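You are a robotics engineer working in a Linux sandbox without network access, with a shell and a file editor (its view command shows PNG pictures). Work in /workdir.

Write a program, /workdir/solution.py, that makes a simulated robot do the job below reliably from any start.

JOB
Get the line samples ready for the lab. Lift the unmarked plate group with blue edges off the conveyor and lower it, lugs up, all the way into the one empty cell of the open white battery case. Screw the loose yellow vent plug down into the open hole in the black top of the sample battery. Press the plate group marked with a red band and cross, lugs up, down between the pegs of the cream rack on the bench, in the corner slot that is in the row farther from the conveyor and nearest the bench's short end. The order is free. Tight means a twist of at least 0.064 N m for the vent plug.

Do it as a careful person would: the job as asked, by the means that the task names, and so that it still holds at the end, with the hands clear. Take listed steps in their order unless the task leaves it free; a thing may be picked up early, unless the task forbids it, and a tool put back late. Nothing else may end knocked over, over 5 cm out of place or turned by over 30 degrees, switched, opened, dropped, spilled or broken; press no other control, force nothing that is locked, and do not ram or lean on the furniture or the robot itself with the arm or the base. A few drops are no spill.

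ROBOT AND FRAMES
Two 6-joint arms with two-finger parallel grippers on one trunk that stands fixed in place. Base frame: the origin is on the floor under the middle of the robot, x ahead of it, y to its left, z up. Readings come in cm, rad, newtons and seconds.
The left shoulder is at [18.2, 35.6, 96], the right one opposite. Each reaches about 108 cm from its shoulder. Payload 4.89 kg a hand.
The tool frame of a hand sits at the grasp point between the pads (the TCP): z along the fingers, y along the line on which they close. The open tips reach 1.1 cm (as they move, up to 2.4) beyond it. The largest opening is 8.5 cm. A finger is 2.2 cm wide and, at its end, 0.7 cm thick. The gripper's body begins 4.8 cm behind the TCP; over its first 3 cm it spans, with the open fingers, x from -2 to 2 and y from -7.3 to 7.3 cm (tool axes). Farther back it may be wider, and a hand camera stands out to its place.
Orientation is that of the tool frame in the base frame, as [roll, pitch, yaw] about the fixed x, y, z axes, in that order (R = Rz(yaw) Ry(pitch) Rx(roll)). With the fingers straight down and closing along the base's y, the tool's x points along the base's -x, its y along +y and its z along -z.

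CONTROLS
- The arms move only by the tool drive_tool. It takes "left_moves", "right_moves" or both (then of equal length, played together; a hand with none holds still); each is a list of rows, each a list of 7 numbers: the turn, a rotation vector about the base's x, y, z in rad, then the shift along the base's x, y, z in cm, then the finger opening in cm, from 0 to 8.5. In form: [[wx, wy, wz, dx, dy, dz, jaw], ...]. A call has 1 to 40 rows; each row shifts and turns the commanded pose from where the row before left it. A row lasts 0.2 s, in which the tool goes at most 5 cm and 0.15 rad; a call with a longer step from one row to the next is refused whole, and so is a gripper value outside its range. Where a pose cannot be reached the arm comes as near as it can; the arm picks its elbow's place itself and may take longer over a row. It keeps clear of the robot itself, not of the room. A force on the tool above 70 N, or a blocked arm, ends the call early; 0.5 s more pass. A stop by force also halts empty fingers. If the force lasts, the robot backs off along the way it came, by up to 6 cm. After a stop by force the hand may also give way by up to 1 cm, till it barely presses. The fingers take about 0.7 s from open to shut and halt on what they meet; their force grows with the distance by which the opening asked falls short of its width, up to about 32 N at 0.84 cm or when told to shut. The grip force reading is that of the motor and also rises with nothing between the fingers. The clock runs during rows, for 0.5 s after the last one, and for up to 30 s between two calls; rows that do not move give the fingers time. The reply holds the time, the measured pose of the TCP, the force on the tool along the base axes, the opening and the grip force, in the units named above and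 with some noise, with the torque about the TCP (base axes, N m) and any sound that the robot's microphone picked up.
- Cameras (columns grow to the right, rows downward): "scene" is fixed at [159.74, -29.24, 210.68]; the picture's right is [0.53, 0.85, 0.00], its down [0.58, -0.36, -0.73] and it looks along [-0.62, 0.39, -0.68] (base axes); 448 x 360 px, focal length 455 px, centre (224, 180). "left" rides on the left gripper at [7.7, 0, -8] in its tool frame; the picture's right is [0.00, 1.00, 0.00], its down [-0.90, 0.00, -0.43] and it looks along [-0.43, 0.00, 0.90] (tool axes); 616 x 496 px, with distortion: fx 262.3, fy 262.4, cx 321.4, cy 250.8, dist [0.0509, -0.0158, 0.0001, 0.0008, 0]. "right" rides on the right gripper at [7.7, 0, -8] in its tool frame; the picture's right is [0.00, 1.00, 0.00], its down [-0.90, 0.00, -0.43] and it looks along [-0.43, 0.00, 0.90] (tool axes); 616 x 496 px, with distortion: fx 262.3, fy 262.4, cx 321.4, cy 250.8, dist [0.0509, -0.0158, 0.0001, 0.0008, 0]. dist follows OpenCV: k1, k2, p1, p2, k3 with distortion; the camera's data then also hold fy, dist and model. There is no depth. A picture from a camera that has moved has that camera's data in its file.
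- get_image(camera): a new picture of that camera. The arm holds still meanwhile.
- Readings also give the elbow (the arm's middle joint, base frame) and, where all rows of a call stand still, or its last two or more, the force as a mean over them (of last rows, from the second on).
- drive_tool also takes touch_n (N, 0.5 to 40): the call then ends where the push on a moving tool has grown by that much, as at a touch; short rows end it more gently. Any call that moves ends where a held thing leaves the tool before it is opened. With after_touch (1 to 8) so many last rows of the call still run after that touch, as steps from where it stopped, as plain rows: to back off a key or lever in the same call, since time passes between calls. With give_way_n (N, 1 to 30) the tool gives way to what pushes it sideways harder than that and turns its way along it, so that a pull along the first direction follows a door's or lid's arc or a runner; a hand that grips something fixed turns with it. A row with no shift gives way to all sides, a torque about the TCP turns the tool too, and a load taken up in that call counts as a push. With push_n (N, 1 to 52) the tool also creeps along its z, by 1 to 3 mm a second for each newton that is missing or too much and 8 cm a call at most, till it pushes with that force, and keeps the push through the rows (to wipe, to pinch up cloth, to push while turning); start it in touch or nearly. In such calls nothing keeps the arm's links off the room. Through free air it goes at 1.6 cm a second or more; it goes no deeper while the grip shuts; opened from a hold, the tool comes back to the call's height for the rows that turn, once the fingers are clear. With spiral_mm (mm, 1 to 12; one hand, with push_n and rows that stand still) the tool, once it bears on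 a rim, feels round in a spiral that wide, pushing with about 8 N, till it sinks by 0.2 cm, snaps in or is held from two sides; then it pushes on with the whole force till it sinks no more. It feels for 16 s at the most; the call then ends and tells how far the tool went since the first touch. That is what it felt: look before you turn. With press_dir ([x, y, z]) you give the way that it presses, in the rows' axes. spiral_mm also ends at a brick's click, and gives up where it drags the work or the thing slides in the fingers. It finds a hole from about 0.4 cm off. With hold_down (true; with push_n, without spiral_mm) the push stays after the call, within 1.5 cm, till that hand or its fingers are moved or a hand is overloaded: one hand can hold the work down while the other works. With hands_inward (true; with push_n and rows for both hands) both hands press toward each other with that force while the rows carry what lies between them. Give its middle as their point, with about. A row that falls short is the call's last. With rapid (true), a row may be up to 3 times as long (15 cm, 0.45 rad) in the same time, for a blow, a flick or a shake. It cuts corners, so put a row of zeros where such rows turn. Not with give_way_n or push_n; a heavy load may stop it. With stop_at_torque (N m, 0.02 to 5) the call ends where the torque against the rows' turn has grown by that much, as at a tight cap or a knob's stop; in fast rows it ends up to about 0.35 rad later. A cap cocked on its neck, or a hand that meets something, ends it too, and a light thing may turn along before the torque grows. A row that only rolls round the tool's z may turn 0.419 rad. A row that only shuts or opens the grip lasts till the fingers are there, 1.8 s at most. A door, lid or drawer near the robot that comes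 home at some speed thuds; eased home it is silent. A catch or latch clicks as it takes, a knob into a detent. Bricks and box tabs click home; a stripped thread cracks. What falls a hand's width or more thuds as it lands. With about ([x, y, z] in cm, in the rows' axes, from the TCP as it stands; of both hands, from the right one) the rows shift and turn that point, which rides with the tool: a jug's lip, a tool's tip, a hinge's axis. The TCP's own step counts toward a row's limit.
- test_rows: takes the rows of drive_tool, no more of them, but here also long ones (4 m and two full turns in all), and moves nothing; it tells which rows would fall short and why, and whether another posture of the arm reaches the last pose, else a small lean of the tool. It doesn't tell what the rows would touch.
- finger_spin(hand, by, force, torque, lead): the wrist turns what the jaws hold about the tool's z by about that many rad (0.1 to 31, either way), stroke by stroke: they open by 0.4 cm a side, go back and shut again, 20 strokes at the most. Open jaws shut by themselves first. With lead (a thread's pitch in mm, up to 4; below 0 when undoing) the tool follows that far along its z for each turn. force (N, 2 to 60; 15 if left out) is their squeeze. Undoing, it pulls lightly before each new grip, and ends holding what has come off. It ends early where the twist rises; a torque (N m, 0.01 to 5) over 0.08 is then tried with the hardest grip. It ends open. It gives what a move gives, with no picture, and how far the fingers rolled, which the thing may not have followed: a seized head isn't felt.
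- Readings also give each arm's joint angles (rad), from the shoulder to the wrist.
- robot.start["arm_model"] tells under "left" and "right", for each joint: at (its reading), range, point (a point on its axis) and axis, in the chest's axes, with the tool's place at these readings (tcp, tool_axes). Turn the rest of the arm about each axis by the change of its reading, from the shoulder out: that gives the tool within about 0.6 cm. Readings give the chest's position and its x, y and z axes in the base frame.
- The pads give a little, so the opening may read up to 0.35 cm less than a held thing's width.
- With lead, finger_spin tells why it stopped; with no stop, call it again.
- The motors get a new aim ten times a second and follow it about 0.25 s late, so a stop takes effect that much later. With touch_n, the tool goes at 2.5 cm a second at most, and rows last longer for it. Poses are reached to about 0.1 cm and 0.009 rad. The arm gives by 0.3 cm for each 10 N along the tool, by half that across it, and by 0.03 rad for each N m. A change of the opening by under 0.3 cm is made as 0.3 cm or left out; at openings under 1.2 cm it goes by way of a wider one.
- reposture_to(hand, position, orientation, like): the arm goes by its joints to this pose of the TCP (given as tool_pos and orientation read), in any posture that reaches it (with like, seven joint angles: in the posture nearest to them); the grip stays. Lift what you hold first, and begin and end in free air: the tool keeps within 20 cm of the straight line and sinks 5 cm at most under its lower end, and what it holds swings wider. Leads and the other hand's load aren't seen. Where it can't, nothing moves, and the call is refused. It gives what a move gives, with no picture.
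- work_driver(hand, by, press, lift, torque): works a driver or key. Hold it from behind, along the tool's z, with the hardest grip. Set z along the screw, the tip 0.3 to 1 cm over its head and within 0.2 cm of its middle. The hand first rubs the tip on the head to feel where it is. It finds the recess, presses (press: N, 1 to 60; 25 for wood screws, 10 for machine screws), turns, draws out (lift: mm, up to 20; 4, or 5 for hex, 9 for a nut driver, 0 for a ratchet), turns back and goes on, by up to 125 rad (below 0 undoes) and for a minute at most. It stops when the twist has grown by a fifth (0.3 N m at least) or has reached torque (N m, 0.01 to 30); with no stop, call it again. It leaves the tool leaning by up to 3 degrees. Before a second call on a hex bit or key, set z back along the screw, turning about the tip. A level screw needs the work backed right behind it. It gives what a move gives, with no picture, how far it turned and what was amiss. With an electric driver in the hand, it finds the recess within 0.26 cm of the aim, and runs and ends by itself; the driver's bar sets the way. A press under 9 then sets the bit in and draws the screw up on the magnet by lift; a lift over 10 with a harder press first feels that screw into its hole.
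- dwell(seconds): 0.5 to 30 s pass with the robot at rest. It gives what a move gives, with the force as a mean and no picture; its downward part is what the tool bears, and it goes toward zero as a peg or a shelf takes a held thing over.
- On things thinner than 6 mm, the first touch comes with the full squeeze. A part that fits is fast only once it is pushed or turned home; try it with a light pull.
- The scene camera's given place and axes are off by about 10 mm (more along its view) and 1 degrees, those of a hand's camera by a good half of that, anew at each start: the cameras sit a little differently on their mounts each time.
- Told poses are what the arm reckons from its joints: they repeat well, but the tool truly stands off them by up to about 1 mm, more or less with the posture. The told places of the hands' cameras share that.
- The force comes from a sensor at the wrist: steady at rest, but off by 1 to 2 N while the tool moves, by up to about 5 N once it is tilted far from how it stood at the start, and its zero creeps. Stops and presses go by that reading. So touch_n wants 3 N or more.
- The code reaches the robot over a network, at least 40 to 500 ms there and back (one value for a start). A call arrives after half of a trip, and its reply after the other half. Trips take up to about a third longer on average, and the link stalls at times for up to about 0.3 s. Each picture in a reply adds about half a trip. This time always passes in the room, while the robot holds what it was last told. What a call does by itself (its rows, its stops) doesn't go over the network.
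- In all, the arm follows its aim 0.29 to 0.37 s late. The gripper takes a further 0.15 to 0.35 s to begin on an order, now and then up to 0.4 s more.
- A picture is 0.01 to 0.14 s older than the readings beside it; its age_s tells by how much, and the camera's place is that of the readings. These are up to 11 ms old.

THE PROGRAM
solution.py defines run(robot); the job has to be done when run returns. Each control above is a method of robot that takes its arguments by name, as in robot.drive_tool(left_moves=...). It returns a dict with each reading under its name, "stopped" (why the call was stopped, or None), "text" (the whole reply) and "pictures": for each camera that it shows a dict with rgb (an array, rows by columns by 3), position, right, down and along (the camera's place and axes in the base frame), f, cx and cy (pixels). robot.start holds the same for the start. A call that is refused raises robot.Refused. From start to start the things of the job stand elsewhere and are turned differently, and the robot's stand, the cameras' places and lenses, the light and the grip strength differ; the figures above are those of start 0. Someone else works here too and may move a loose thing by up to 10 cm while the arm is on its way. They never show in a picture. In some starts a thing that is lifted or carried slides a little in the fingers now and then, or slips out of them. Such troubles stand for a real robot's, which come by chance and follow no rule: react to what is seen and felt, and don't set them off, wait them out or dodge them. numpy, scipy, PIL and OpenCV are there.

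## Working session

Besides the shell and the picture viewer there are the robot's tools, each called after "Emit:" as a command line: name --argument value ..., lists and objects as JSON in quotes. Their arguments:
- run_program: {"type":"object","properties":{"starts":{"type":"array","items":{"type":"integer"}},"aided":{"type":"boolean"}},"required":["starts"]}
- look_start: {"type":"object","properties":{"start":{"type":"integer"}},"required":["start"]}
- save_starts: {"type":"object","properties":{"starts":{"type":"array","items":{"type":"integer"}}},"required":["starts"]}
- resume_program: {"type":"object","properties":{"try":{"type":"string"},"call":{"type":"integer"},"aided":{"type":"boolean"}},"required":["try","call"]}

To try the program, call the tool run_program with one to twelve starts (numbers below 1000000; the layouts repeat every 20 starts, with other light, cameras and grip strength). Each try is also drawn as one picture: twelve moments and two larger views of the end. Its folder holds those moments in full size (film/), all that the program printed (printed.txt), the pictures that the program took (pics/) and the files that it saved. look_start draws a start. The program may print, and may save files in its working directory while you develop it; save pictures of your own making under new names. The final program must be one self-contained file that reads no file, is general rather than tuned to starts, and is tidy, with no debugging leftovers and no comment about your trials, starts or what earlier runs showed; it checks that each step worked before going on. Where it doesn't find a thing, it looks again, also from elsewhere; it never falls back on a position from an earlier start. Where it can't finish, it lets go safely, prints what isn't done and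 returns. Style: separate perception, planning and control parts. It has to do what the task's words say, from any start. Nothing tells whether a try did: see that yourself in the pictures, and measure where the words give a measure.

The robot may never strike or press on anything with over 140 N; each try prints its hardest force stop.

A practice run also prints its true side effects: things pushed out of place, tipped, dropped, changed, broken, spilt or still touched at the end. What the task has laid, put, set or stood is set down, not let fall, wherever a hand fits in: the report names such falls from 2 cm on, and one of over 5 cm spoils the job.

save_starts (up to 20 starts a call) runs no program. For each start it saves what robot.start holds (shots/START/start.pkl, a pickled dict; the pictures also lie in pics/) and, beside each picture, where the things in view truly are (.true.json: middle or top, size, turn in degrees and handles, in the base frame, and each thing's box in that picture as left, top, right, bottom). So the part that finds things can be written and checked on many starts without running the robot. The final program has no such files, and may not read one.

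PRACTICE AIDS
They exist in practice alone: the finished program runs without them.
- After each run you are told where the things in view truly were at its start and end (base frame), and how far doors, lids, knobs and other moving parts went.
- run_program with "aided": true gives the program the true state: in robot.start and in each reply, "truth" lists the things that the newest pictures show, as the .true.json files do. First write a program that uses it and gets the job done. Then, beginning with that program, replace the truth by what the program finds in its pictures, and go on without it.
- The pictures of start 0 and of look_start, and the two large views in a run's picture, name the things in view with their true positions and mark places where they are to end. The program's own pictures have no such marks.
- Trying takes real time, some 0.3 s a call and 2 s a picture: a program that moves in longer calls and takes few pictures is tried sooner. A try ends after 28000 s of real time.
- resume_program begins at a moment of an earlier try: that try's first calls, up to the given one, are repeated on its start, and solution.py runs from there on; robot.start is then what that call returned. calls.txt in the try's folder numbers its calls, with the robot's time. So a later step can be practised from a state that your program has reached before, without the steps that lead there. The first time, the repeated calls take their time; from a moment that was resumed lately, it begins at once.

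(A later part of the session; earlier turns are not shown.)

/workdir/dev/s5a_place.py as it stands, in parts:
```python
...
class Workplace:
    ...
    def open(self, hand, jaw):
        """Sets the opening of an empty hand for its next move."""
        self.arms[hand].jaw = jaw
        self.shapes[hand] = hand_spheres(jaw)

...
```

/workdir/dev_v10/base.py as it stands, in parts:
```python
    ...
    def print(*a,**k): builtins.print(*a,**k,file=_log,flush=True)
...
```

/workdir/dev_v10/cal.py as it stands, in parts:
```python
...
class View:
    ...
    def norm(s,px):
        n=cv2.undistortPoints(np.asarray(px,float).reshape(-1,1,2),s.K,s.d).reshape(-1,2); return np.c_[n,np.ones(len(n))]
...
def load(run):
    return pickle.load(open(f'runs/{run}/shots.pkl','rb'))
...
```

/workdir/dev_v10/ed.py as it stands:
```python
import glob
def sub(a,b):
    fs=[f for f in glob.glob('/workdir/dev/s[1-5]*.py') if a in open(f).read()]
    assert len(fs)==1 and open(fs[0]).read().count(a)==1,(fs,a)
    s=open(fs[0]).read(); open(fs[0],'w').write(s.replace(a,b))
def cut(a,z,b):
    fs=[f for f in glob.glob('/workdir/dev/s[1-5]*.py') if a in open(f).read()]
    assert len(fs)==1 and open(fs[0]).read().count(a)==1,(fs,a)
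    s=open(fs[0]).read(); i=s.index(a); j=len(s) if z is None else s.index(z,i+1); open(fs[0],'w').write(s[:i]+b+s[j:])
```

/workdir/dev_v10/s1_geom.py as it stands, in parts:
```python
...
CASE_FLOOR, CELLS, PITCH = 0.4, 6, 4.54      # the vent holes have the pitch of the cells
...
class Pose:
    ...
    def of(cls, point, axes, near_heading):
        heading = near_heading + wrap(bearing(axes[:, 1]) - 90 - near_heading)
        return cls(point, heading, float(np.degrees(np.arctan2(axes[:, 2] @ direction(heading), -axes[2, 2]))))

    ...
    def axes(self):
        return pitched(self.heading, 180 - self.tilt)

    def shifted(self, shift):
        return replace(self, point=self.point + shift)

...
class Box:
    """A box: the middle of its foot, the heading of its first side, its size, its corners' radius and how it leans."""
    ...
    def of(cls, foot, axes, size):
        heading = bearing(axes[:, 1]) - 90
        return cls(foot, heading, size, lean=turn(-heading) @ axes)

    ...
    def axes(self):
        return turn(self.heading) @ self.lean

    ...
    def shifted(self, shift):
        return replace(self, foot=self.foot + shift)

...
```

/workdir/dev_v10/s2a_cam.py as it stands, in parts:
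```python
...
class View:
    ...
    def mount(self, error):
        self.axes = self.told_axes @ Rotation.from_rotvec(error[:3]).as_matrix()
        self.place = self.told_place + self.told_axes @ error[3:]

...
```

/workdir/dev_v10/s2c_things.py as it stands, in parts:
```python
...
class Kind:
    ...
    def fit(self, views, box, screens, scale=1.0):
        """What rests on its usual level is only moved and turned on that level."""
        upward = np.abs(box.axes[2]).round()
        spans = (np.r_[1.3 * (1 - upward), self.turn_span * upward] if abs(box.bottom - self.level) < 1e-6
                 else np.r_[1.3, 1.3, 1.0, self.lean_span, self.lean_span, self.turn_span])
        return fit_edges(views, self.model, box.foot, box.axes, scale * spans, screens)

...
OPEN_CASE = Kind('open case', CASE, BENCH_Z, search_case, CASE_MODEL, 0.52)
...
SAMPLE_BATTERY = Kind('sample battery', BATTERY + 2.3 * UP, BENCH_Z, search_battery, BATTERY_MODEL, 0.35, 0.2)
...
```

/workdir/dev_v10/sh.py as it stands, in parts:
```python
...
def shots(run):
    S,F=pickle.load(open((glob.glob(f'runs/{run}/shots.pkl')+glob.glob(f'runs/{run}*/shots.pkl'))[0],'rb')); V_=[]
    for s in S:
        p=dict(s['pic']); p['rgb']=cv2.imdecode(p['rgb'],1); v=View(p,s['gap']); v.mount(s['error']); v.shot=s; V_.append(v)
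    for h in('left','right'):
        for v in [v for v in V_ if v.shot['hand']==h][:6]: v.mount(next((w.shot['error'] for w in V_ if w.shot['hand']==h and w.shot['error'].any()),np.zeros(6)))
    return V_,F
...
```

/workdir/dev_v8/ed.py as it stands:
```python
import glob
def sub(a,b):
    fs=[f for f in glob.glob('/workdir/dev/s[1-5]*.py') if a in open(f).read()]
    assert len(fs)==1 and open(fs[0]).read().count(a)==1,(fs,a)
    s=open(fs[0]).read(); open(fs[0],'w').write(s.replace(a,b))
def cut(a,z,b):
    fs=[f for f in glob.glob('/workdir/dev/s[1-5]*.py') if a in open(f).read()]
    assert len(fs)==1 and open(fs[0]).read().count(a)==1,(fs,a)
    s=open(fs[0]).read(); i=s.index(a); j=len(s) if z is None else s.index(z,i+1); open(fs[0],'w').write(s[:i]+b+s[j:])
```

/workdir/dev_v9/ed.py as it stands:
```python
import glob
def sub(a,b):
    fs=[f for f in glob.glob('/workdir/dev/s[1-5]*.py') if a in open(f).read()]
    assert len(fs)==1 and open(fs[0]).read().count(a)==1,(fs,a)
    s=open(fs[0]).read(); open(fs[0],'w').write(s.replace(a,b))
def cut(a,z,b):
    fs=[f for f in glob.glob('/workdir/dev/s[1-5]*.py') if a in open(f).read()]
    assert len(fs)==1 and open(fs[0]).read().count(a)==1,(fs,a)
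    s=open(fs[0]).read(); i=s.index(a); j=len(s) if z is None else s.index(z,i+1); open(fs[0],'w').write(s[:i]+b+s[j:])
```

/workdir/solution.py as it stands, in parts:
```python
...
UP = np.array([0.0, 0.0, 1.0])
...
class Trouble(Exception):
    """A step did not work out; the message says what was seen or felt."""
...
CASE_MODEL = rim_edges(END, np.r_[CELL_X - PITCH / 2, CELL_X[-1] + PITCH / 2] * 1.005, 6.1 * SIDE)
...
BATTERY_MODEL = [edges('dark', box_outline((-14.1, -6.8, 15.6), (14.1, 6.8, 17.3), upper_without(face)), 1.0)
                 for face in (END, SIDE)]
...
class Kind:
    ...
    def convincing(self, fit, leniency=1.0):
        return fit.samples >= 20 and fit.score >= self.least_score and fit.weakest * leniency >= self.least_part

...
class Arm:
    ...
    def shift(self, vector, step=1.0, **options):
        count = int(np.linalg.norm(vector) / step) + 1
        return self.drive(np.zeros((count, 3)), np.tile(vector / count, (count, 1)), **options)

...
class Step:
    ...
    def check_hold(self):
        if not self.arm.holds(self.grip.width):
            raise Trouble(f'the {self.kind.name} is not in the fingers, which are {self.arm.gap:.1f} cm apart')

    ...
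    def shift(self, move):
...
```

```bash
cd /workdir; cat dev/s5b_job.py
```

```text
# ======================================================================================================
# The job
# ======================================================================================================

ROUNDS, TRIES = 3, 4
TIGHT = 0.064               # N m
FEELS = sorted(itertools.product((0, 0.3, -0.3, 0.6, -0.6), (0, 0.3, -0.3)), key=np.linalg.norm)[:11]


class Step:
    """One of the three parts of the job: work on it, make sure that it is done, and try again if it is not."""
    title, hand, kind = '', 'right', None
    bulk, landing_force = np.zeros((0, 4)), 4.0

    def __init__(self, place):
        self.place, self.arm = place, place.arms[self.hand]
        self.grip = None
        self.hold = None            # how the thing sits in the hand
        self.way_up = []            # the poses by which it was lifted
        self.way_back = None        # a free pose that the hand can go straight back to from a tight place

    def complete(self):
        for _ in range(TRIES):
            try:
                self.work()
                self.check()
                return True
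            except Trouble as trouble:
                print(f'Trying to {self.title}: {trouble}.')
                self.recover()
                if isinstance(trouble, DeadEnd):
                    break
        return False

    def recover(self):
        """Gets the hand clear. What it still holds is set down, what it has lost is looked for."""
        with attempting(f'put the {self.kind.name} back'):
            self.arm.grip(self.arm.jaw)
            if self.laden() and self.way_up:
                self.back_off()
                self.put_back()
        with attempting('get the hand clear'):
            if self.laden():
                self.arm.meets(-30 * UP, 8, 0.5)
            foot = self.held()[0] if self.hold else None
            self.let_go()
            if foot is not None:
                self.arm.move(plan_lift(self.hand, self.arm.pose, 7), 2.0)
                self.place.trace(self.hand, self.kind, foot)

    def held(self):
        """The held thing's foot and axes."""
        return self.hold.seen_from(*self.arm.frame)

    def laden(self):
        return self.hold is not None and self.arm.gap > 0.5

    def check_hold(self):
        if not self.arm.holds(self.grip.width):
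            raise Trouble(f'the {self.kind.name} is not in the fingers, which are {self.arm.gap:.1f} cm apart')

    def obstacles(self):
        return self.place.obstacles(self.hand, self.kind)

    def prepare(self):
        """Finds the thing and plans for it. If it stands or lies so that there is no plan, it is first shifted."""
        for _ in range(6):
            thing, _ = self.place.locate(self.hand, self.kind)
            if plan := self.plan_for(thing):
                return plan
            if not (move := self.plan_shift(thing)):
                break
            self.shift(move)
        raise DeadEnd(f'no grip reaches the {self.kind.name} as it stands or lies')

    def good_places(self, headings):
        """Free places on the bench from which there is a plan."""
        points = self.place.open_places(self.kind)
        boxes = [Box(point, heading, self.kind.size) for point in points for heading in headings]
        return [box for box in boxes if box.shifted(UP).clearance(self.obstacles()) > 1.4 and self.plan_for(box)]

    def shift(self, move):
        self.take(move, 5)
        end = move.path[-1] if move.path else move.grip.pose(self.hand, move.target)
        if move.path:
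            self.hold, self.way_back = None, None
            self.arm.move(move.path, 0.7, touch_n=30)
        else:
            self.grip = replace(self.grip, width=max(self.arm.gap, 1.0))
            self.lift(move.thing.bottom + 5)
            self.carry(end.shifted(5 * UP))
            self.arm.meets(-6 * UP, self.landing_force)
        self.place.note(self.kind, move.target.shifted(at_height(self.arm.pose.point - end.point, 0)))
        self.way_back = plan_lift(self.hand, self.arm.pose, 5)[-1]
        self.let_go()

    def take(self, move, height):
        """Closes the hand on the thing, after a last look at it from `height` above."""
        self.grip, pose = move.grip, move.grip.pose(self.hand, move.thing)
        hover = plan_lift(self.hand, pose, height)[-1]
        self.place.open(self.hand, self.grip.opening)
        self.place.go(self.hand, hover, tolerance=0.2)
        self.place.confirm(self.kind, [self.place.picture(self.hand)])
        self.way_back = hover
        if self.arm.meets(pose.point - self.arm.pose.point, 6, 1.0):
            raise Trouble(f'the fingers met something on their way to the {self.kind.name}')
        self.arm.grip(0)
        self.hold, self.way_up = self.grip.hold, [pose]

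    def lift(self, foot_z):
        """Lifts the thing until its foot, even if it swings down, is at `foot_z`."""
        hanging_z = self.arm.pose.point[2] - np.linalg.norm(self.hold.point)
        path = plan_lift(self.hand, self.way_up[0], max(3.0, foot_z - hanging_z))
        load = np.c_[self.hold.point + self.bulk[:, :3] @ self.hold.axes.T, self.bulk[:, 3]]
        self.place.shapes[self.hand] = np.vstack([hand_spheres(self.grip.width), load])
        self.way_up, self.way_back = self.way_up + path, None
        self.arm.move(path, 1.0)
        self.check_hold()

    def carry(self, goal):
        """A thing that has slid down until the bench bears it is barely held. It is left there and taken anew."""
        bearing_force = self.arm.load[0, 2] + 8
        for _ in self.place.legs(self.hand, goal, 2.5, 0.25, self.kind):
            self.check_hold()
            if self.arm.load[0, 2] > bearing_force and self.held()[0][2] < PEG_Z:
                self.way_up = []
                raise Trouble(f'the {self.kind.name} has slid down onto the bench')

    def put_back(self):
        self.carry(self.way_up[-1])
        self.way_back = self.way_up[-1]
        if not self.arm.move(self.way_up[::-1], 0.5, touch_n=10):
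            self.arm.meets(-0.5 * UP, 6)
        self.let_go()

    def let_go(self, widest=WIDE):
        self.place.open(self.hand, min(widest, self.grip.opening if self.grip else 8.5))
        self.arm.grip(self.arm.jaw)
        self.hold = None
        self.back_off()

    def back_off(self):
        goal, self.way_back = self.way_back, None
        if goal:
            self.arm.move([goal], 1.2)

    def feel_top(self, hand, point, heading, tilt, force, above=2.5):
        """Presses on a point with the shut fingers; returns how much higher than that it was met."""
        arm, pose = self.place.arms[hand], lug_pose(point, heading, tilt, 0.0, 0.0)
        self.place.open(hand, 0.0)
        self.place.go(hand, pose.shifted(above * UP), tolerance=0.15)
        arm.meets(-(above + 1.8) * UP, force, 0.2)
        excess = arm.pose.point[2] - pose.point[2]
        arm.shift(2.5 * UP)
        return excess


class GroupStep(Step):
    held_model, bulk, landing_force = None, GROUP_SPHERES, 12.0

    def plan_shift(self, group):
        """Sets the group down in a good place. If its faces cannot be gripped, it is moved by a lug or pushed."""
        obstacles, places = self.obstacles(), self.good_places(range(0, 360, 45))

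        def by_grip(box):
            return (plan_transfer(self.hand, FALLEN_GROUP_GRIPS, both_ways(box), places, obstacles)
                    or box.tilt > 12 and plan_stand_up(self.hand, box, obstacles))

        move = by_grip(group)
        if move or min(group.foot[2], group.middle[2] - 4) > BENCH_Z + 2.5:
            return move
        if group.tilt > 12:
            return plan_push(self.hand, group, obstacles, by_grip)
        return plan_pull(self.hand, group, self.place.open_places(self.kind)[0], obstacles)

    def held_box(self):
        return Box.of(*self.held(), WITH_LUGS)

    def over(self, pocket, z):
        return self.hold.pose_for(self.hand, replace(pocket, foot=at_height(pocket.foot, z)))

    def side_views(self):
        """Pictures of the hanging group, taken by the other hand."""
        second = other(self.hand)
        self.place.open(second, 8.5)
        views = self.place.look(second, self.held()[0] + UP, 26, 25, (-10, 25), self.place.screens(self.kind))
        self.check_hold()
        return views

    def fit_held(self, views):
        """Of the places that the group may have slid or swung to, the one at which most of its edges agree."""
        tcp, tool_axes = self.arm.frame
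        holds = [(tcp - slide * UP, tool_axes) for slide in range(5)]
        holds += [(tcp, tool_axes @ pitched(0, swing)) for swing in (-42, -28, -14, 14, 28, 42)]
        fits = [fit_edges(views, self.held_model, *self.grip.hold.seen_from(*frame), [1.2, 0.2, 0.8, 0, 7, 0])
                for frame in holds]
        return max(fits, key=lambda fit: (fit.score - 0.3) * fit.samples)

    def correct_hold(self, fit):
        """The group may have slid or turned between the fingers."""
        if fit.samples < 20 or fit.score < 0.3:
            raise Trouble(f'the {self.kind.name} does not show in the hand as it should')
        self.hold = Hold.of(fit.point, fit.axes, *self.arm.frame)


class RackRedGroup(GroupStep):
    title = 'press the red-marked plate group into the rack'
    kind, held_model = RED_GROUP, RED_GROUP_MODEL + BLUE_GROUP_MODEL
    slot, pressed = None, False

    def find_slot(self):
        """The rack is screwed to the bench, so one close look at it is enough."""
        place = self.place
        if place.conveyor is None:
            place.locate('left', BLUE_GROUP)
        rack, _ = place.locate('right', PEG_RACK, lambda box: rack_slot(box, place.conveyor).foot)
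        return rack_slot(rack, place.conveyor)

    def plan_for(self, group):
        return plan_transfer('right', BENCH_GRIPS, both_ways(group), both_ways(self.slot), self.obstacles())

    def work(self):
        if self.pressed:
            return
        self.slot = self.slot or self.find_slot()
        move = self.prepare()
        self.take(move, 8)
        self.lift(move.thing.bottom + 4)
        self.carry(self.over(move.target, PEG_Z + 4))
        self.press_in(move.target)
        self.place.note(RED_GROUP, move.target)
        self.way_back = self.arm.pose.shifted(8 * UP)
        self.let_go(6.0)
        self.pressed = True

    def measure_hold(self):
        """Where the hand's own camera shows too little of the group, the second hand helps."""
        fit = self.fit_held([self.place.picture('right')])
        if fit.samples < 120 or fit.score < 0.6:
            fit = self.fit_held(self.side_views() + [self.place.picture('right')])
            self.place.park('left')
        self.correct_hold(fit)

    def press_in(self, slot):
        """Presses the group down between the pegs. If it only bears on them, it is lifted and tried a little aside."""
        def seated():
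            return self.held()[0][2] < (slot.foot[2] + PEG_Z) / 2 - 0.2

        for x, y in FEELS[:5]:
            self.measure_hold()
            self.way_back = self.over(slot, PEG_Z + 4)
            self.arm.reach([self.over(replace(slot, foot=slot.point(x, y)), PEG_Z + 2.5)], 1.0)
            stopped = self.arm.shift((slot.foot[2] - self.held()[0][2] - 1.5) * UP, 0.5, touch_n=20)
            self.check_hold()
            if not (stopped and seated()):
                self.measure_hold()
            if seated():
                return
            self.arm.shift((PEG_Z + 3 - self.held()[0][2]) * UP)
            self.check_hold()
        raise Trouble('the group does not go down between the pegs')

    def check(self):
        place, slot = self.place, self.slot
        views = place.look('right', slot.point(0, 0, 2), 27, 0, (-30, 40), place.screens())
        fit = fit_edges(views, RED_GROUP_MODEL, slot.foot, slot.axes, [0.8, 0.8, 1.5, 0, 0, 0])
        self.pressed = RED_GROUP.convincing(fit) and np.linalg.norm(fit.point - slot.foot) < 0.6
        if not self.pressed:
            place.trace('right', RED_GROUP, slot.point(0, 0, RACK[2]))
            raise Trouble('the group does not show at the bottom of its slot')


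class LoadBlueGroup(GroupStep):
    title = 'lower the blue-edged plate group into the case'
    hand, kind, held_model = 'left', BLUE_GROUP, BLUE_GROUP_MODEL
    cell_x = None

    def cell(self, case):
        foot = case.point(self.cell_x, 0, CASE_FLOOR)
        return min(both_ways(Box(foot, case.heading + 90, WITH_LUGS)),
                   key=lambda way: abs(wrap(way.heading - bearing(foot - arm_base('left')))))

    def cell_is_empty(self):
        case, views = self.place.locate('left', OPEN_CASE)
        empty = empty_cells(views, case)
        if len(empty) > 1 or not empty and self.cell_x is None:
            self.place.survey('left', [OPEN_CASE])
            raise Trouble(f'the case shows {len(empty)} empty cells')
        if empty:
            self.cell_x = empty[0]
        return bool(empty)

    def work(self):
        place = self.place
        seen_outside = self.cell_x is not None and BLUE_GROUP in place.places
        if seen_outside:
            place.locate('left', OPEN_CASE)
        elif not self.cell_is_empty():
            return
        self.take(self.prepare(), 5)
        self.lift(RIM_Z + 4)
        self.carry(self.over(self.cell(place.places[OPEN_CASE]), RIM_Z + 4))
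        cell = self.line_up()
        self.enter(cell)
        pose = self.arm.pose
        lowest = pose.point[2] - tip_reach(GROUP[1]) * cosd(pose.tilt) - 1.1 * sind(pose.tilt)
        if self.arm.meets((RIM_Z + 0.6 - lowest) * UP, 10, 0.5):
            raise Trouble('the group sticks in the cell')
        self.hand_over(cell)

    def check(self):
        """The cell has to show plates, and the lug has to be felt as low as it is with the group on the floor."""
        place = self.place
        if self.cell_is_empty():
            raise Trouble('the cell is still empty')
        place.park('left')
        cell = self.cell(place.places[OPEN_CASE])
        heading, tilt = plan_lug_grip('right', cell, cell.foot[2], 5.5, place.obstacles('right', OPEN_CASE))
        excess = self.feel_top('right', cell.point(LUG_X, 0, WITH_LUGS[2]), heading, tilt, 10, 4.5)
        if abs(excess) > 0.5:
            raise Trouble(f'the lug of the group in the case stands {excess:.1f} cm too high')

    def plan_for(self, group):
        return plan_belt_grip('left', group, self.place.conveyor, self.obstacles())

    def plan_shift(self, group):
        conveyor = self.place.conveyor
        if group.tilt < 25 and abs((group.foot - conveyor.foot) @ direction(conveyor.heading)) < 12:
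            return plan_drag('left', group, conveyor, self.obstacles())
        return super().plan_shift(group)

    def line_up(self):
        """The second hand looks at the hanging group and the case together; returns the cell as it sees it."""
        views = self.side_views()
        self.correct_hold(self.fit_held(views + [self.place.picture('left')]))
        return self.cell(self.place.confirm(OPEN_CASE, views, [self.held_box()]))

    def enter(self, cell):
        """Feels the foot of the group in past the rim of the cell, a little aside if it bears on the rim."""
        self.way_back = self.over(cell, RIM_Z + 3)
        for x, y in FEELS:
            aim = self.over(replace(cell, foot=cell.point(x, y)), RIM_Z - 2)
            self.arm.reach([replace(aim, point=at_height(aim.point, self.arm.pose.point[2]))], 1.0)
            if not self.arm.meets((aim.point[2] - self.arm.pose.point[2]) * UP, 3.5):
                return
            self.arm.shift(UP)
            self.check_hold()
        raise Trouble('the group does not go into the cell')

    def hand_over(self, cell):
        """The fingers that hold the faces do not fit into the cell, so the second hand lowers the group by a lug."""
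        second = self.place.arms['right']
        height = self.take_lug(cell)
        self.way_back = self.arm.pose.drawn_back(8)
        self.place.note(BLUE_GROUP, None)
        self.let_go(5.5)
        second.shift(-0.25 * direction(cell.heading) - 1.0 * UP, 0.4)
        second.shift((0.3 - height) * UP, 0.4, touch_n=14)
        self.free_second_hand()

    def take_lug(self, cell):
        """The second hand feels for the top of the free lug and grips it; returns how high the group hangs."""
        place, second = self.place, self.place.arms['right']
        place.shapes['left'] = hand_spheres(GROUP[1])
        group = replace(cell, foot=at_height(cell.foot, self.held()[0][2]))
        obstacles = place.obstacles('right', OPEN_CASE, BLUE_GROUP)
        heading, tilt = plan_lug_grip('right', group, cell.foot[2], 3.5, obstacles)
        lug = group.point(LUG_X, 0, WITH_LUGS[2])
        for _ in range(3):
            lug = lug + self.feel_top('right', lug, heading, tilt, 3) * UP
            self.check_hold()
            grip = lug_pose(lug, heading, tilt, LUG_DEPTH)
            place.open('right', LUG_OPEN)
            second.reach([grip.shifted(2 * UP)], 1.0)
            if not second.meets(grip.point - second.pose.point, 5, 0.4):
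                second.grip(0)
                if second.holds(LUG_WIDTH):
                    return lug[2] - WITH_LUGS[2] - cell.foot[2]
            self.free_second_hand()
        raise Trouble('the second hand gets no hold of the lug')

    def free_second_hand(self):
        second = self.place.arms['right']
        if second.pose.point[2] < RIM_Z + 8:
            self.place.open('right', LUG_WIDTH + 0.5)
            second.grip(second.jaw)
            second.shift(4 * UP)

    def recover(self):
        with attempting('get the second hand clear'):
            self.free_second_hand()
            self.place.park('right')
        super().recover()


class ScrewInPlug(Step):
    title = 'screw the vent plug into the sample battery'
    kind = LOOSE_PLUG
    vent, plan, twist = None, None, 0.0

    def hole_is_open(self):
        battery, views = self.place.locate('right', SAMPLE_BATTERY)
        vents = open_vents(views, battery)
        if len(vents) > 1 or not vents and self.plan is None:
            raise Trouble(f'the battery shows {len(vents)} open holes')
        if vents:
            self.vent, self.twist = vents[0], 0.0
        return bool(vents)

    def hole(self):
        return self.place.places[SAMPLE_BATTERY].point(self.vent, VENT_Y, BATTERY[2])

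    def work(self):
        if self.hole_is_open():
            self.bring()
        elif self.twist < TIGHT:
            self.return_to_plug()
        if self.twist < TIGHT:
            self.screw()

    def check(self):
        """The hole has to show a plug, and its top has to be felt as low as those of the other plugs."""
        if self.hole_is_open():
            raise Trouble('the hole is still open')
        excess = self.feel_plug(self.vent)
        if excess > 0.1:
            excess -= self.feel_plug(self.vent - np.sign(self.vent) * PITCH)
        if excess > 0.1:
            self.twist = 0.0
            raise Trouble(f'the plug stands {excess:.1f} cm too high')
        print(f'The vent plug is down to within {abs(excess):.2f} cm and has taken a twist of {self.twist:.2f} N m.')

    def feel_plug(self, vent):
        top = self.place.places[SAMPLE_BATTERY].point(vent, VENT_Y, BATTERY[2] + PLUG_HEIGHT)
        return self.feel_top('right', top, (self.plan.first + self.plan.last) / 2, self.plan.tilt, 4)

    def obstacles(self):
        lid = battery_parts(self.place.places[SAMPLE_BATTERY], self.vent)
        return self.place.obstacles('right', LOOSE_PLUG, SAMPLE_BATTERY) + lid

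    def plan_for(self, plug):
        return plan_plug('right', plug, self.hole(), self.obstacles())

    def plan_shift(self, plug):
        return plan_plug_shift('right', plug, self.good_places([0]), self.obstacles())

    def shift(self, move):
        """On its side the plug's ends look much alike, but it is known which way round it was laid down."""
        super().shift(move)
        self.place.trace('right', LOOSE_PLUG, move.target.foot)
        plug = self.place.places.get(LOOSE_PLUG)
        if plug and abs(plug.tilt - 90) < 45 and plug.axes[:, 2] @ move.target.axes[:, 2] < -0.2:
            self.place.note(LOOSE_PLUG, plug.end_for_end)

    def bring(self):
        """Picks the plug up and sets it on the neck of its hole."""
        place, arm = self.place, self.arm
        self.plan = self.prepare()
        self.take(self.plan.pick, 6)
        self.check_hold()
        self.lift(self.hole()[2] + 3.5)
        seated = self.hold.pose_for('right', Box(self.hole(), self.plan.first, self.kind.size))
        self.carry(seated.shifted(3.5 * UP))
        place.confirm(SAMPLE_BATTERY, [place.picture('right')])
        self.way_back = seated.shifted(4 * UP)
        arm.reach([seated.shifted(1.8 * UP)], 1.0, 0.08)
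        if not arm.meets(-3.0 * UP, 4, 0.15):
            raise Trouble('the plug met no neck')
        self.hold = None
        place.note(LOOSE_PLUG, None)

    def return_to_plug(self):
        """Brings the open fingers round the plug that already sits on its neck."""
        grip = plug_pose(self.hole() + PLUG_TRAVEL * UP, self.plan.first, self.plan.tilt)
        self.place.note(LOOSE_PLUG, None)
        self.place.open('right', PLUG_OPEN)
        self.place.go('right', grip.shifted(3 * UP), tolerance=0.1)
        self.way_back = self.arm.pose
        if self.arm.meets(-3 * UP, 5):
            raise Trouble('the fingers met something on their way round the plug')
        self.arm.grip(0)

    def screw(self):
        """Turns stroke by stroke until the plug stands against the fingers with more than the twist asked for."""
        arm, axis, span, firm_strokes = self.arm, self.hole(), self.plan.first - self.plan.last, 0
        level = plug_pose(axis + PLUG_TRAVEL * UP, 0, self.plan.tilt).point[2]
        squeeze = 2 * PLUG_RADIUS - 0.2 - 0.84 * min(1.0, 24 / float(arm.reading('gripper_force')))
        if arm.pose.point[2] < level - 0.15:        # finger tips that rub on the lid would feign a twist
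            arm.grip(PLUG_OPEN)
            arm.shift((level - arm.pose.point[2]) * UP)
        shares = np.linspace(0, 1, int(span / 4) + 2)
        points, axes = stacked([arm.pose.turned_about(axis, -span * share) for share in shares])
        for _ in range(int(900 / span)):
            arm.grip(squeeze)
            self.check_hold()
            arm.follow(points, axes)
            loaded, lever = arm.load, arm.frame[0] - axis
            arm.grip(PLUG_OPEN)
            force, torque = loaded - arm.load
            twist = torque[2] + np.cross(lever, force)[2] / 100
            firm_strokes = firm_strokes + 1 if twist > 1.4 * TIGHT else 0
            if firm_strokes == 2:
                self.twist, self.way_back = twist, arm.pose.shifted(4 * UP)
                self.let_go()
                return
            too_high = max(0.0, arm.pose.point[2] - level - 0.1)
            arm.follow(points[::-1] - np.outer(too_high * shares, UP), axes[::-1])
        raise Trouble('the plug does not come tight')

    def let_go(self, widest=PLUG_OPEN):
        super().let_go(widest)


def run(robot):
    place = Workplace(robot)
    for hand in ('right', 'left'):
        with attempting('look over the room'):
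            place.survey(hand, IN_SIGHT[hand])
    undone = [step(place) for step in (ScrewInPlug, RackRedGroup, LoadBlueGroup)]
    for _ in range(ROUNDS):
        undone = [step for step in undone if not step.complete()]
    for hand in PARKED:
        with attempting(f'draw the {hand} hand back'):
            place.park(hand)
    print(f'Not done: {"; ".join(step.title for step in undone)}.' if undone else 'The job is done.')
```

```bash
cd /workdir; sed -n 100,160p dev/s2c_things.py; cat dev/s5a_place.py; sed -n 180,219p dev/s2c_things.py
```

```text
def search_battery(ground, level):
    row = [(x, VENT_Y, 2, 2, 0.2) for x in CELL_X]
    lid = [(0, -2.5, 19, 5, 0.4), (0, 5.2, 26, 2, 0.2), (-13, 0, 1.6, 5, 0.2), (13, 0, 1.6, 5, 0.2),
           (0, 8.5, 26, 2, -0.2), (0, -8.5, 26, 2, -0.2), (-16, 0, 3, 12, -0.2), (16, 0, 3, 12, -0.2)]
    top = level + BATTERY[2]
    clues = [(ground.evidence('yellow', top + 1.0), row), (ground.evidence('black', top), lid)]
    return ground.search(clues, range(0, 360, 4))


@dataclass(frozen=True, eq=False)
class Kind:
    """What is known about a thing before it is seen."""
    name: str
    size: tuple
    level: float            # the height that it stands at unless it has been carried
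    search: object
    model: list
    least_score: float
    least_part: float = 0.0
    turn_span: float = 6.0
    lean_span: float = 0.0

    @property
    def least_samples(self):
        """With fewer visible edge points than this, a picture says nothing about the thing."""
        return 6 * max(self.size) ** 0.7

    def fit(self, views, box, screens, scale=1.0):
        """What rests on its usual level is only moved and turned on that level."""
        upward = np.abs(box.axes[2]).round()
        spans = (np.r_[1.3 * (1 - upward), self.turn_span * upward] if abs(box.bottom - self.level) < 1e-6
                 else np.r_[1.3, 1.3, 1.0, self.lean_span, self.lean_span, self.turn_span])
        return fit_edges(views, self.model, box.foot, box.axes, scale * spans, screens)

    def convincing(self, fit, leniency=1.0):
        return fit.samples >= 20 and fit.score >= self.least_score and fit.weakest * leniency >= self.least_part

    def refit(self, views, box, screens):
        """The thing's exact place if it still stands at about `box`, else None."""
        fit = self.fit(views, box, screens)
        return fit.box(self.size) if self.convincing(fit, 2.5) and np.linalg.norm(fit.point - box.foot) < 1.8 else None

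    def best(self, rated_fits):
        found = [(rating * (fit.score + fit.weakest), fit) for rating, fit in rated_fits if self.convincing(fit)]
        return max(found, key=lambda pair: pair[0])[1].box(self.size) if found else None

    def find(self, views, screens):
        """The thing's place anywhere on its usual level, or None."""
        return self.best((strength, self.fit(views, Box(at_height(point, self.level), heading, self.size), screens))
                         for strength, point, heading in self.search(Ground(views), self.level))


WITH_LUGS = GROUP + LUG_HEIGHT * UP
RED_GROUP = Kind('red-marked plate group', WITH_LUGS, BENCH_Z, search_red_group, RED_GROUP_MODEL, 0.45, lean_span=7)
BLUE_GROUP = Kind('blue-edged plate group', WITH_LUGS, BELT_Z, search_blue_group, BLUE_GROUP_MODEL, 0.55, lean_span=7)
OPEN_CASE = Kind('open case', CASE, BENCH_Z, search_case, CASE_MODEL, 0.52)
PEG_RACK = Kind('rack', RACK, BENCH_Z, search_rack, RACK_MODEL, 0.36, 0.17)
LOOSE_PLUG = Kind('loose vent plug', (2.7, 2.7, PLUG_HEIGHT), BENCH_Z, search_plug, PLUG_MODEL, 0.68, turn_span=0)
SAMPLE_BATTERY = Kind('sample battery', BATTERY + 2.3 * UP, BENCH_Z, search_battery, BATTERY_MODEL, 0.35, 0.2)


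# ======================================================================================================
# The workplace: what has been seen, and how the hands get about in it
# ======================================================================================================

PARKED = {'left': Pose(np.array([38.0, 55.0, 130.0]), 0, 0), 'right': Pose(np.array([38.0, -40.0, 130.0]), 0, 0)}
SURVEY = {  # x, y, z, heading, tilt: views of the hand's side of the room that overlap and differ in direction
    'right': [(50, -20, 136, 0, 0), (48, -8, 130, 75, -15), (66, -6, 126, 45, 0),
              (80, -30, 128, 0, 15), (70, -36, 130, -60, 10), (52, -16, 127, -115, -10)],
    'left': [(52, 26, 134, 0, 0), (50, 14, 128, -115, -15), (64, 20, 126, -55, -10),
             (66, 24, 126, 70, -5), (76, 32, 125, 35, 25), (80, 46, 124, 0, 25)]}
IN_SIGHT = {'right': [SAMPLE_BATTERY, OPEN_CASE, RED_GROUP, PEG_RACK, LOOSE_PLUG], 'left': [OPEN_CASE, BLUE_GROUP]}
CARRIED = (RED_GROUP, BLUE_GROUP, LOOSE_PLUG)
CLOSE_LOOKS = {  # the height looked at, the distance, the tilt, and the headings from the arm's own direction
    RED_GROUP: (10, 23, 10, (65, 0)), BLUE_GROUP: (9, 23, 35, (8, 33)), OPEN_CASE: (16, 24, 0, (-20, 45)),
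    PEG_RACK: (1.2, 27, 0, (-30, 40)), LOOSE_PLUG: (1, 24, 5, (-30, 30)), SAMPLE_BATTERY: (18, 23, 0, (-40, 40))}


def other(hand):
    return 'left' if hand == 'right' else 'right'


class Workplace:
    def __init__(self, robot):
        readings = dict(robot.start)
        self.robot = robot
        self.arms = {hand: Arm(robot, hand, readings) for hand in PARKED}
        self.cameras = {hand: Camera() for hand in PARKED}
        self.shapes = {hand: hand_spheres(8.5) for hand in PARKED}
        self.surveys = {hand: 0 for hand in PARKED}
        self.places, self.first_places = {}, {}

    @property
    def conveyor(self):
        """The conveyor is known by the place and the heading of the group that stood on it."""
        return self.first_places.get(BLUE_GROUP)

    def open_places(self, kind):
        """The places between the things on the bench that have the most room round them."""
        feet = [box.foot for box in self.first_places.values() if box.foot[2] == BENCH_Z]
        between_feet = [a + share * (b - a) for a, b in itertools.combinations(feet, 2) for share in (0.25, 0.5, 0.75)]
        points = feet + between_feet
        return sorted(points, key=lambda point: -min(solid.distance(point) for solid in self.solids(kind)))[:3]

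    def screens(self, *without):
        return [box for kind, box in self.places.items() if kind not in (PEG_RACK, LOOSE_PLUG, *without)]

    def solids(self, *without):
        return [part for kind, box in self.places.items() if kind not in without
                for part in (battery_parts(box) if kind is SAMPLE_BATTERY else [box])]

    def obstacles(self, hand, *without):
        second = body(other(hand), [self.arms[other(hand)].pose], self.shapes[other(hand)])[1][0]
        return furniture(self.places.get(PEG_RACK), self.conveyor) + self.solids(*without) + [Spheres(second)]

    def legs(self, hand, goal, step, tolerance, load=None):
        """Takes the hand to the goal by a free way, and yields at the end of each straight leg."""
        arm = self.arms[hand]
        way = route(hand, arm.pose, unwound(hand, goal), self.shapes[hand], self.obstacles(hand, load), bool(load))
        for via in way:
            arm.reach([via], step, tolerance if via is way[-1] else 1.5)
            yield

    def go(self, hand, goal, tolerance=1.0):
        list(self.legs(hand, goal, 4.5, tolerance))

    def open(self, hand, jaw):
        """Sets the opening of an empty hand for its next move."""
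        self.arms[hand].jaw = jaw
        self.shapes[hand] = hand_spheres(jaw)

    def park(self, hand):
        if np.linalg.norm(self.arms[hand].pose.point - PARKED[hand].point) > 2:
            self.go(hand, PARKED[hand])

    def picture(self, hand):
        view = View(self.robot.get_image(camera=hand)['pictures'][hand], self.arms[hand].gap)
        view.mount(self.cameras[hand].error)
        return view

    def survey(self, hand, kinds):
        """Looks over the hand's side of the room, each time from other places; returns the pictures."""
        self.park(other(hand))
        self.open(hand, 8.5)
        again, views = self.surveys[hand], []
        self.surveys[hand] += 1
        for *point, heading, tilt in SURVEY[hand]:
            shift = min(again, 1) * (2 * UP + 5 * direction(180 + 35 * (again % 5 - 2)))
            with suppress(Trouble):
                self.go(hand, Pose(np.array(point) + shift, heading + 5 * ((again + 2) % 5 - 2), tilt))
                views.append(self.picture(hand))
        if not again:
            self.cameras[hand].calibrate(views)
        for kind in kinds:
            self.note(kind, kind.find(views, self.screens(kind)))
        return views

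    def note(self, kind, box):
        """Keeps the place of a thing. Without a place, or with one that another thing fills, forgets it."""
        others = self.solids(kind, PEG_RACK, *CARRIED) if kind in CARRIED else []
        if box is None or any(solid.distance(box.middle) < 0 for solid in others):
            self.places.pop(kind, None)
            return
        if kind is not SAMPLE_BATTERY:
            box = min(both_ways(box), key=lambda way: abs(wrap(way.heading - bearing(box.foot))))
        self.places[kind] = box
        self.first_places.setdefault(kind, box)

    def look(self, hand, target, distance, tilt, headings, screens):
        views = []
        for heading in headings:
            self.go(hand, viewpoint(hand, target, bearing(target - arm_base(hand)) + heading, tilt, distance,
                                    self.shapes[hand], self.obstacles(hand), screens))
            views.append(self.picture(hand))
        return views

    def locate(self, hand, kind, spot=lambda box: box.foot):
        """The exact place of a thing and close pictures of it. What has gone from its place is searched for anew."""
        height, distance, tilt, headings = CLOSE_LOOKS[kind]
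        self.park(other(hand))
        for attempt in range(4):
            screens = self.screens(kind)
            if kind not in self.places:
                views = self.survey(hand, [kind])
                if kind not in self.places and kind in CARRIED:
                    self.note_fallen(kind, views)
            if box := self.places.get(kind):
                views = self.look(hand, spot(box) + height * box.axes[:, 2], distance, tilt,
                                  np.add(headings, 6 * attempt * (-1) ** attempt), screens)
                box = kind.refit(views, box, screens)
                self.note(kind, box or kind.find(views, screens))
                if box and kind in self.places:
                    return self.places[kind], views
        raise DeadEnd(f'the {kind.name} was not found')

    def trace(self, hand, kind, foot):
        """Looks for a thing that has fallen from `foot`. Until it is found, the hands keep out of where it may be."""
        self.park(other(hand))
        self.places[kind] = Box(at_height(foot, BENCH_Z), 0, (32, 32, foot[2] + kind.size[2] - BENCH_Z), 16)
        views, middle = [], at_height(foot, (foot[2] + BENCH_Z + kind.size[2]) / 2)
        for heading in (0, 50, -50, 100, -100):
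            with suppress(Trouble):
                views += self.look(hand, middle, 27, 5, [heading], [])
        self.note_fallen(kind, views, foot[:2] - 26, foot[:2] + 26)

    def note_fallen(self, kind, views, low=(25, -70), high=(125, 80)):
        space = Space(views, self.solids(kind, PEG_RACK, LOOSE_PLUG), low, high)
        self.note(kind, find_fallen(kind, space) if views else None)

    def confirm(self, kind, views, screens=()):
        """Makes sure by a last look, as far as it shows, that a thing still stands where it was found."""
        box = self.places[kind]
        fit = kind.fit(views, box, [*self.screens(kind), *screens], 0.55)
        if fit.samples < kind.least_samples:
            return box
        if fit.score < 0.8 * kind.least_score or np.linalg.norm(fit.point - box.foot) > 0.8:
            raise Trouble(f'the {kind.name} does not show where it stood')
        return fit.box(kind.size)


def cell_texture(views, case, x):
    """How strongly the top of a cell is striped by plates."""
    points = np.array([[case.point(x + a, y, 13.6) for a in np.arange(-1.5, 1.5, 0.1)]
                       for y in np.arange(-3, 3.1, 0.5)])
    stripes = []
    for view in views:
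        sight = view.place - points
        at_rim = (points + sight * (CASE[2] - 13.6) / sight[..., 2:] - case.foot) @ turn(case.heading)
        pixels = view.project(points)
        seen = view.sees(pixels) & (np.linalg.norm(sight, axis=-1) < 40)
        seen &= (np.abs(at_rim[..., :2] - [x, 0]) < [1.8, 5.8]).all(-1)
        light = sample(view.layer('light'), pixels)
        stripes += list(np.abs(light[:, :-6] + light[:, 6:] - 2 * light[:, 3:-3])[seen[:, :-6] & seen[:, 6:]])
    return np.mean(stripes) if len(stripes) > 30 else np.inf


def empty_cells(views, case):
    """The places along the case of the cells that show no plates."""
    texture = np.array([cell_texture(views, case, x) for x in CELL_X])
    if not np.isfinite(texture).all():
        raise Trouble('the pictures do not show all cells of the case')
    return list(CELL_X[texture < 0.32 * np.median(texture)])


def open_vents(views, battery):
    """The places along the battery of the vents that show dark, and from no side a yellow plug."""
    def most(layer, x):
        pixels = [view.project(battery.point(x, VENT_Y, BATTERY[2] + 1.2)) for view in views]
        return max(sample(view.layer(layer), pixel) * view.sees(pixel) for view, pixel in zip(views, pixels))

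    return [x for x in CELL_X if most('black', x) > 0.4 > most('yellow', x)]


def rack_slot(rack, conveyor):
    """The corner slot in the row farther from the conveyor, at the end of the bench where the robot stands."""
    x = max((-10.25, 10.25), key=lambda x: abs((rack.point(x) - conveyor.foot) @ direction(conveyor.heading)))
    y = min((-11.25, 11.25), key=lambda y: np.linalg.norm(rack.point(x, y)[:2]))
    return Box(rack.point(x, y, RACK_PLATE), rack.heading, WITH_LUGS)
```

```bash
cd /workdir; ls runs | tail -30; cat > dev/t55.py <<'EOF'
exec(open("dev/sh.py").read().rsplit("if __name__",1)[0])
import sys
for run in sys.argv[1:]:
    S,Fi=pickle.load(open(f'runs/{run}/shots.pkl','rb')); cache_={}
    def view(i):
        if i not in cache_:
            s=S[i]; p=dict(s['pic']); p['rgb']=cv2.imdecode(p['rgb'],1); v=View(p,s['gap']); v.mount(s['error']); cache_[i]=v
        return cache_[i]
    for f in Fi:
        if 'refit' in f['who'] and abs(f['point'][2]-90)<.01:
            V_=[view(i) for i in f['views']]
            for name,K in (('case',OPEN_CASE),('batt',SAMPLE_BATTERY)):
                b=Box.of(f['point'],f['axes'],K.size)
                f0=K.fit(V_,b,[])
                if f0.score>K.least_score+0.1 and f0.samples>100:
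                    fs=[K.fit(V_,b.shifted(k*PITCH*b.axes[:,0]),[]) for k in (-2,-1,0,1,2)]
                    print(run[-3:],name,f['point'].round(0),' '.join('%.2f/%.2f/%d'%(x.score,x.weakest,x.samples) for x in fs),flush=True)
EOF
cat dev/sh.py | head -20
```

```text
042_start168
042_start169
042_start170
042_start171
043_start161
044_start0
044_start1
044_start3
044_start5
045_start161
046_start172
046_start173
046_start174
046_start175
046_start176
046_start177
046_start178
046_start179
046_start180
046_start181
046_start182
046_start183
047_start165
047_start171
047_start175
048_start175
049_start160
049_start163
049_start166
049_start170
exec(open('dev/t15.py').read().split("if __name__")[0])
import sys
def shots(run):
    S,F=pickle.load(open((glob.glob(f'runs/{run}/shots.pkl')+glob.glob(f'runs/{run}*/shots.pkl'))[0],'rb')); V_=[]
    for s in S:
        p=dict(s['pic']); p['rgb']=cv2.imdecode(p['rgb'],1); v=View(p,s['gap']); v.mount(s['error']); v.shot=s; V_.append(v)
    for h in('left','right'):
        for v in [v for v in V_ if v.shot['hand']==h][:6]: v.mount(next((w.shot['error'] for w in V_ if w.shot['hand']==h and w.shot['error'].any()),np.zeros(6)))
    return V_,F
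if __name__=='__main__':
    V_,F=shots(sys.argv[1]); ids=list(map(int,sys.argv[2:])); k=1 if len(ids)<5 else .75
    ims=[cv2.putText(cv2.resize(V_[i].rgb[:,:,::-1],None,fx=k,fy=k,interpolation=cv2.INTER_AREA),str(i),(5,20),0,.6,(0,255,0),2) for i in ids]
    mont(ims,min(len(ids),2 if len(ids)==4 else 3 if len(ids)<7 else 4))
```

```bash
cd /workdir; cat dev/t15.py | head -8; ls runs/049_start160 runs/046_start172; timeout 250 python dev/t55.py 049_start160 049_start166 049_start170 046_start173 046_start174 046_start176 2>&1 | head -60
```

```text
exec(open('dev/data.py').read())
def overlay(v,model,point,axes,c,size,layer=None,out=500):
    c=v.project(c); k=out/size; M=np.array([[k,0,out/2-c[0]*k],[0,k,out/2-c[1]*k]])
    src=v.rgb[:,:,::-1] if layer is None else cv2.cvtColor((v.layer(layer).clip(0,1)*255).astype(np.uint8),cv2.COLOR_GRAY2BGR)
    im=cv2.warpAffine(np.ascontiguousarray(src),M,(out,out),flags=cv2.INTER_CUBIC)
    for part,col in zip(model,[(0,255,0),(0,0,255),(255,255,0),(0,255,255)]):
        w=point+part.points@axes.T; t=v.place-w; f=np.einsum('nkj,nj->nk',part.faces@axes.T,t)/np.linalg.norm(t,axis=1)[:,None]
        flat=(part.faces[:,0]==-part.faces[:,1]).all(1); sh=(f[:,0]>.25*flat)&(f[:,1]<0)
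runs/046_start172:
calls.txt
film
film.png
log.txt
pics
printed.txt
shots.pkl
solution.py

runs/049_start160:
calls.txt
film
film.png
log.txt
pics
printed.txt
shots.pkl
solution.py
160 batt [ 81. -19.  90.] 0.38/0.09/409 0.47/0.05/411 0.61/0.54/391 0.57/0.04/357 0.52/0.03/304
160 batt [ 81. -19.  90.] 0.47/0.11/311 0.53/0.05/349 0.63/0.60/359 0.57/0.04/356 0.51/0.04/314
160 batt [ 81. -19.  90.] 0.53/0.11/311 0.58/0.05/350 0.68/0.67/362 0.56/0.04/356 0.51/0.04/315
160 case [69. 21. 90.] 0.74/0.03/455 0.82/0.46/497 0.87/0.82/530 0.80/0.57/531 0.69/0.42/510
160 case [69. 21. 90.] 0.75/0.03/462 0.82/0.40/504 0.88/0.80/552 0.81/0.60/519 0.72/0.46/491
160 case [69. 21. 90.] 0.76/0.02/455 0.82/0.41/497 0.88/0.82/520 0.81/0.57/515 0.71/0.44/490
166 batt [ 84. -28.  90.] 0.52/0.04/306 0.67/0.61/344 0.51/0.07/377 0.42/0.06/414 0.35/0.04/410
166 batt [ 81. -22.  90.] 0.46/0.02/316 0.54/0.05/354 0.67/0.65/388 0.57/0.03/415 0.50/0.04/397
166 batt [ 81. -22.  90.] 0.46/0.03/323 0.54/0.04/360 0.67/0.63/386 0.60/0.06/402 0.54/0.07/367
166 batt [ 81. -22.  90.] 0.53/0.03/322 0.60/0.04/359 0.73/0.70/385 0.58/0.04/402 0.53/0.06/367
166 case [66. 18. 90.] 0.74/0.17/447 0.81/0.47/489 0.88/0.87/522 0.79/0.56/529 0.69/0.43/504
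166 case [66. 18. 90.] 0.73/0.04/451 0.80/0.05/495 0.87/0.82/524 0.79/0.50/525 0.71/0.39/486
166 case [66. 18. 90.] 0.74/0.17/447 0.81/0.48/489 0.88/0.87/515 0.80/0.58/518 0.71/0.47/484
170 batt [ 70. -29.  90.] 0.40/0.04/345 0.46/0.04/390 0.59/0.47/419 0.49/0.04/447 0.42/0.05/446
170 batt [ 74. -29.  90.] 0.44/0.04/347 0.56/0.48/382 0.48/0.08/408 0.39/0.07/431 0.35/0.05/408
170 batt [ 70. -29.  90.] 0.42/0.02/331 0.48/0.04/378 0.58/0.48/393 0.50/0.05/412 0.43/0.07/405
170 batt [ 70. -29.  90.] 0.47/0.06/345 0.52/0.03/383 0.63/0.56/405 0.50/0.03/427 0.44/0.06/417
170 case [70. 19. 90.] 0.76/0.04/448 0.83/0.38/490 0.89/0.80/519 0.80/0.51/526 0.71/0.44/495
170 case [70. 19. 90.] 0.76/0.29/479 0.82/0.53/521 0.88/0.80/543 0.81/0.55/514 0.73/0.48/471
170 case [70. 19. 90.] 0.77/0.02/448 0.84/0.43/490 0.90/0.83/512 0.81/0.55/512 0.73/0.47/473
173 batt [ 77. -31.  90.] 0.43/0.05/356 0.51/0.04/389 0.64/0.55/421 0.54/0.10/444 0.49/0.11/400
173 batt [ 77. -31.  90.] 0.50/0.05/358 0.57/0.05/388 0.70/0.64/402 0.56/0.08/402 0.53/0.11/343
173 case [66. 18. 90.] 0.76/0.20/451 0.82/0.44/493 0.88/0.81/524 0.79/0.54/528 0.71/0.44/504
173 case [66. 18. 90.] 0.77/0.20/449 0.82/0.37/492 0.88/0.80/515 0.80/0.51/514 0.73/0.46/480
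174 batt [ 76. -36.  90.] 0.40/0.03/359 0.47/0.04/397 0.56/0.39/425 0.50/0.05/443 0.43/0.07/435
174 batt [ 76. -36.  90.] 0.48/0.05/359 0.54/0.04/395 0.62/0.35/417 0.51/0.04/429 0.45/0.07/407
174 case [70. 15. 90.] 0.76/0.10/458 0.83/0.47/524 0.88/0.83/579 0.80/0.53/577 0.71/0.42/557
174 case [70. 15. 90.] 0.77/0.08/458 0.84/0.07/500 0.90/0.83/547 0.82/0.46/540 0.73/0.33/512
176 batt [ 87. -33.  90.] 0.41/0.10/395 0.49/0.03/409 0.64/0.56/392 0.60/0.02/359 0.53/0.06/322
176 batt [ 87. -33.  90.] 0.56/0.09/329 0.61/0.03/367 0.72/0.71/378 0.59/0.02/359 0.53/0.09/323
176 case [75. 19. 90.] 0.73/0.05/450 0.79/0.41/492 0.85/0.78/526 0.76/0.51/535 0.69/0.50/522
176 case [75. 19. 90.] 0.74/0.06/450 0.81/0.46/492 0.87/0.75/518 0.79/0.55/519 0.72/0.53/496
```

```bash
cd /workdir; cat > /tmp/e1.py <<'EOF'
exec(open('/workdir/dev/ed.py').read())
sub('''    lean_span: float = 0.0

    @property
    def least_samples''','''    lean_span: float = 0.0
    has_cells: bool = False

    @property
    def least_samples''')
sub('''        """The thing's exact place if it still stands at about `box`, else None."""
        fit = self.fit(views, box, screens)
        return fit.box(self.size) if self.convincing(fit, 2.5) and np.linalg.norm(fit.point - box.foot) < 1.8 else None
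''','''        """The thing's exact place if it still stands at about `box`, and not by whole cells beside it; else None."""
        fit = self.fit(views, box, screens)
        if not self.convincing(fit, 2.5) or np.linalg.norm(fit.point - box.foot) > 1.8:
            return None
        box = fit.box(self.size)
        rivals = [self.fit(views, box.shifted(cells * PITCH * box.axes[:, 0]), screens)
                  for cells in (-2, -1, 1, 2) if self.has_cells]
        return None if any(rival.score + rival.weakest > fit.score + fit.weakest + 0.1 for rival in rivals) else box
''')
sub("search_case, CASE_MODEL, 0.52)","search_case, CASE_MODEL, 0.52, has_cells=True)")
sub("search_battery, BATTERY_MODEL, 0.35, 0.2)","search_battery, BATTERY_MODEL, 0.35, 0.2,\n                      has_cells=True)")
sub('''            self.arm.shift(UP)
            self.check_hold()
        raise Trouble('the group does not go into the cell')''','''            self.arm.shift(UP)
            self.check_hold()
        self.cell_x = None
        raise Trouble('the group does not go into the cell')''')
EOF
python /tmp/e1.py; cat dev/s[1-5]*.py > solution.py; python dev/lint.py solution.py; grep -n "cell_x" solution.py; wc solution.py
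```

```text
undefined set()
2141 lines; over 120: 0 over 130: 0 max 120
1890:    cell_x = None
1893:        foot = case.point(self.cell_x, 0, CASE_FLOOR)
1900:        if len(empty) > 1 or not empty and self.cell_x is None:
1904:            self.cell_x = empty[0]
1909:        seen_outside = self.cell_x is not None and BLUE_GROUP in place.places
1962:        self.cell_x = None
  2140  12550 103316 solution.py
```

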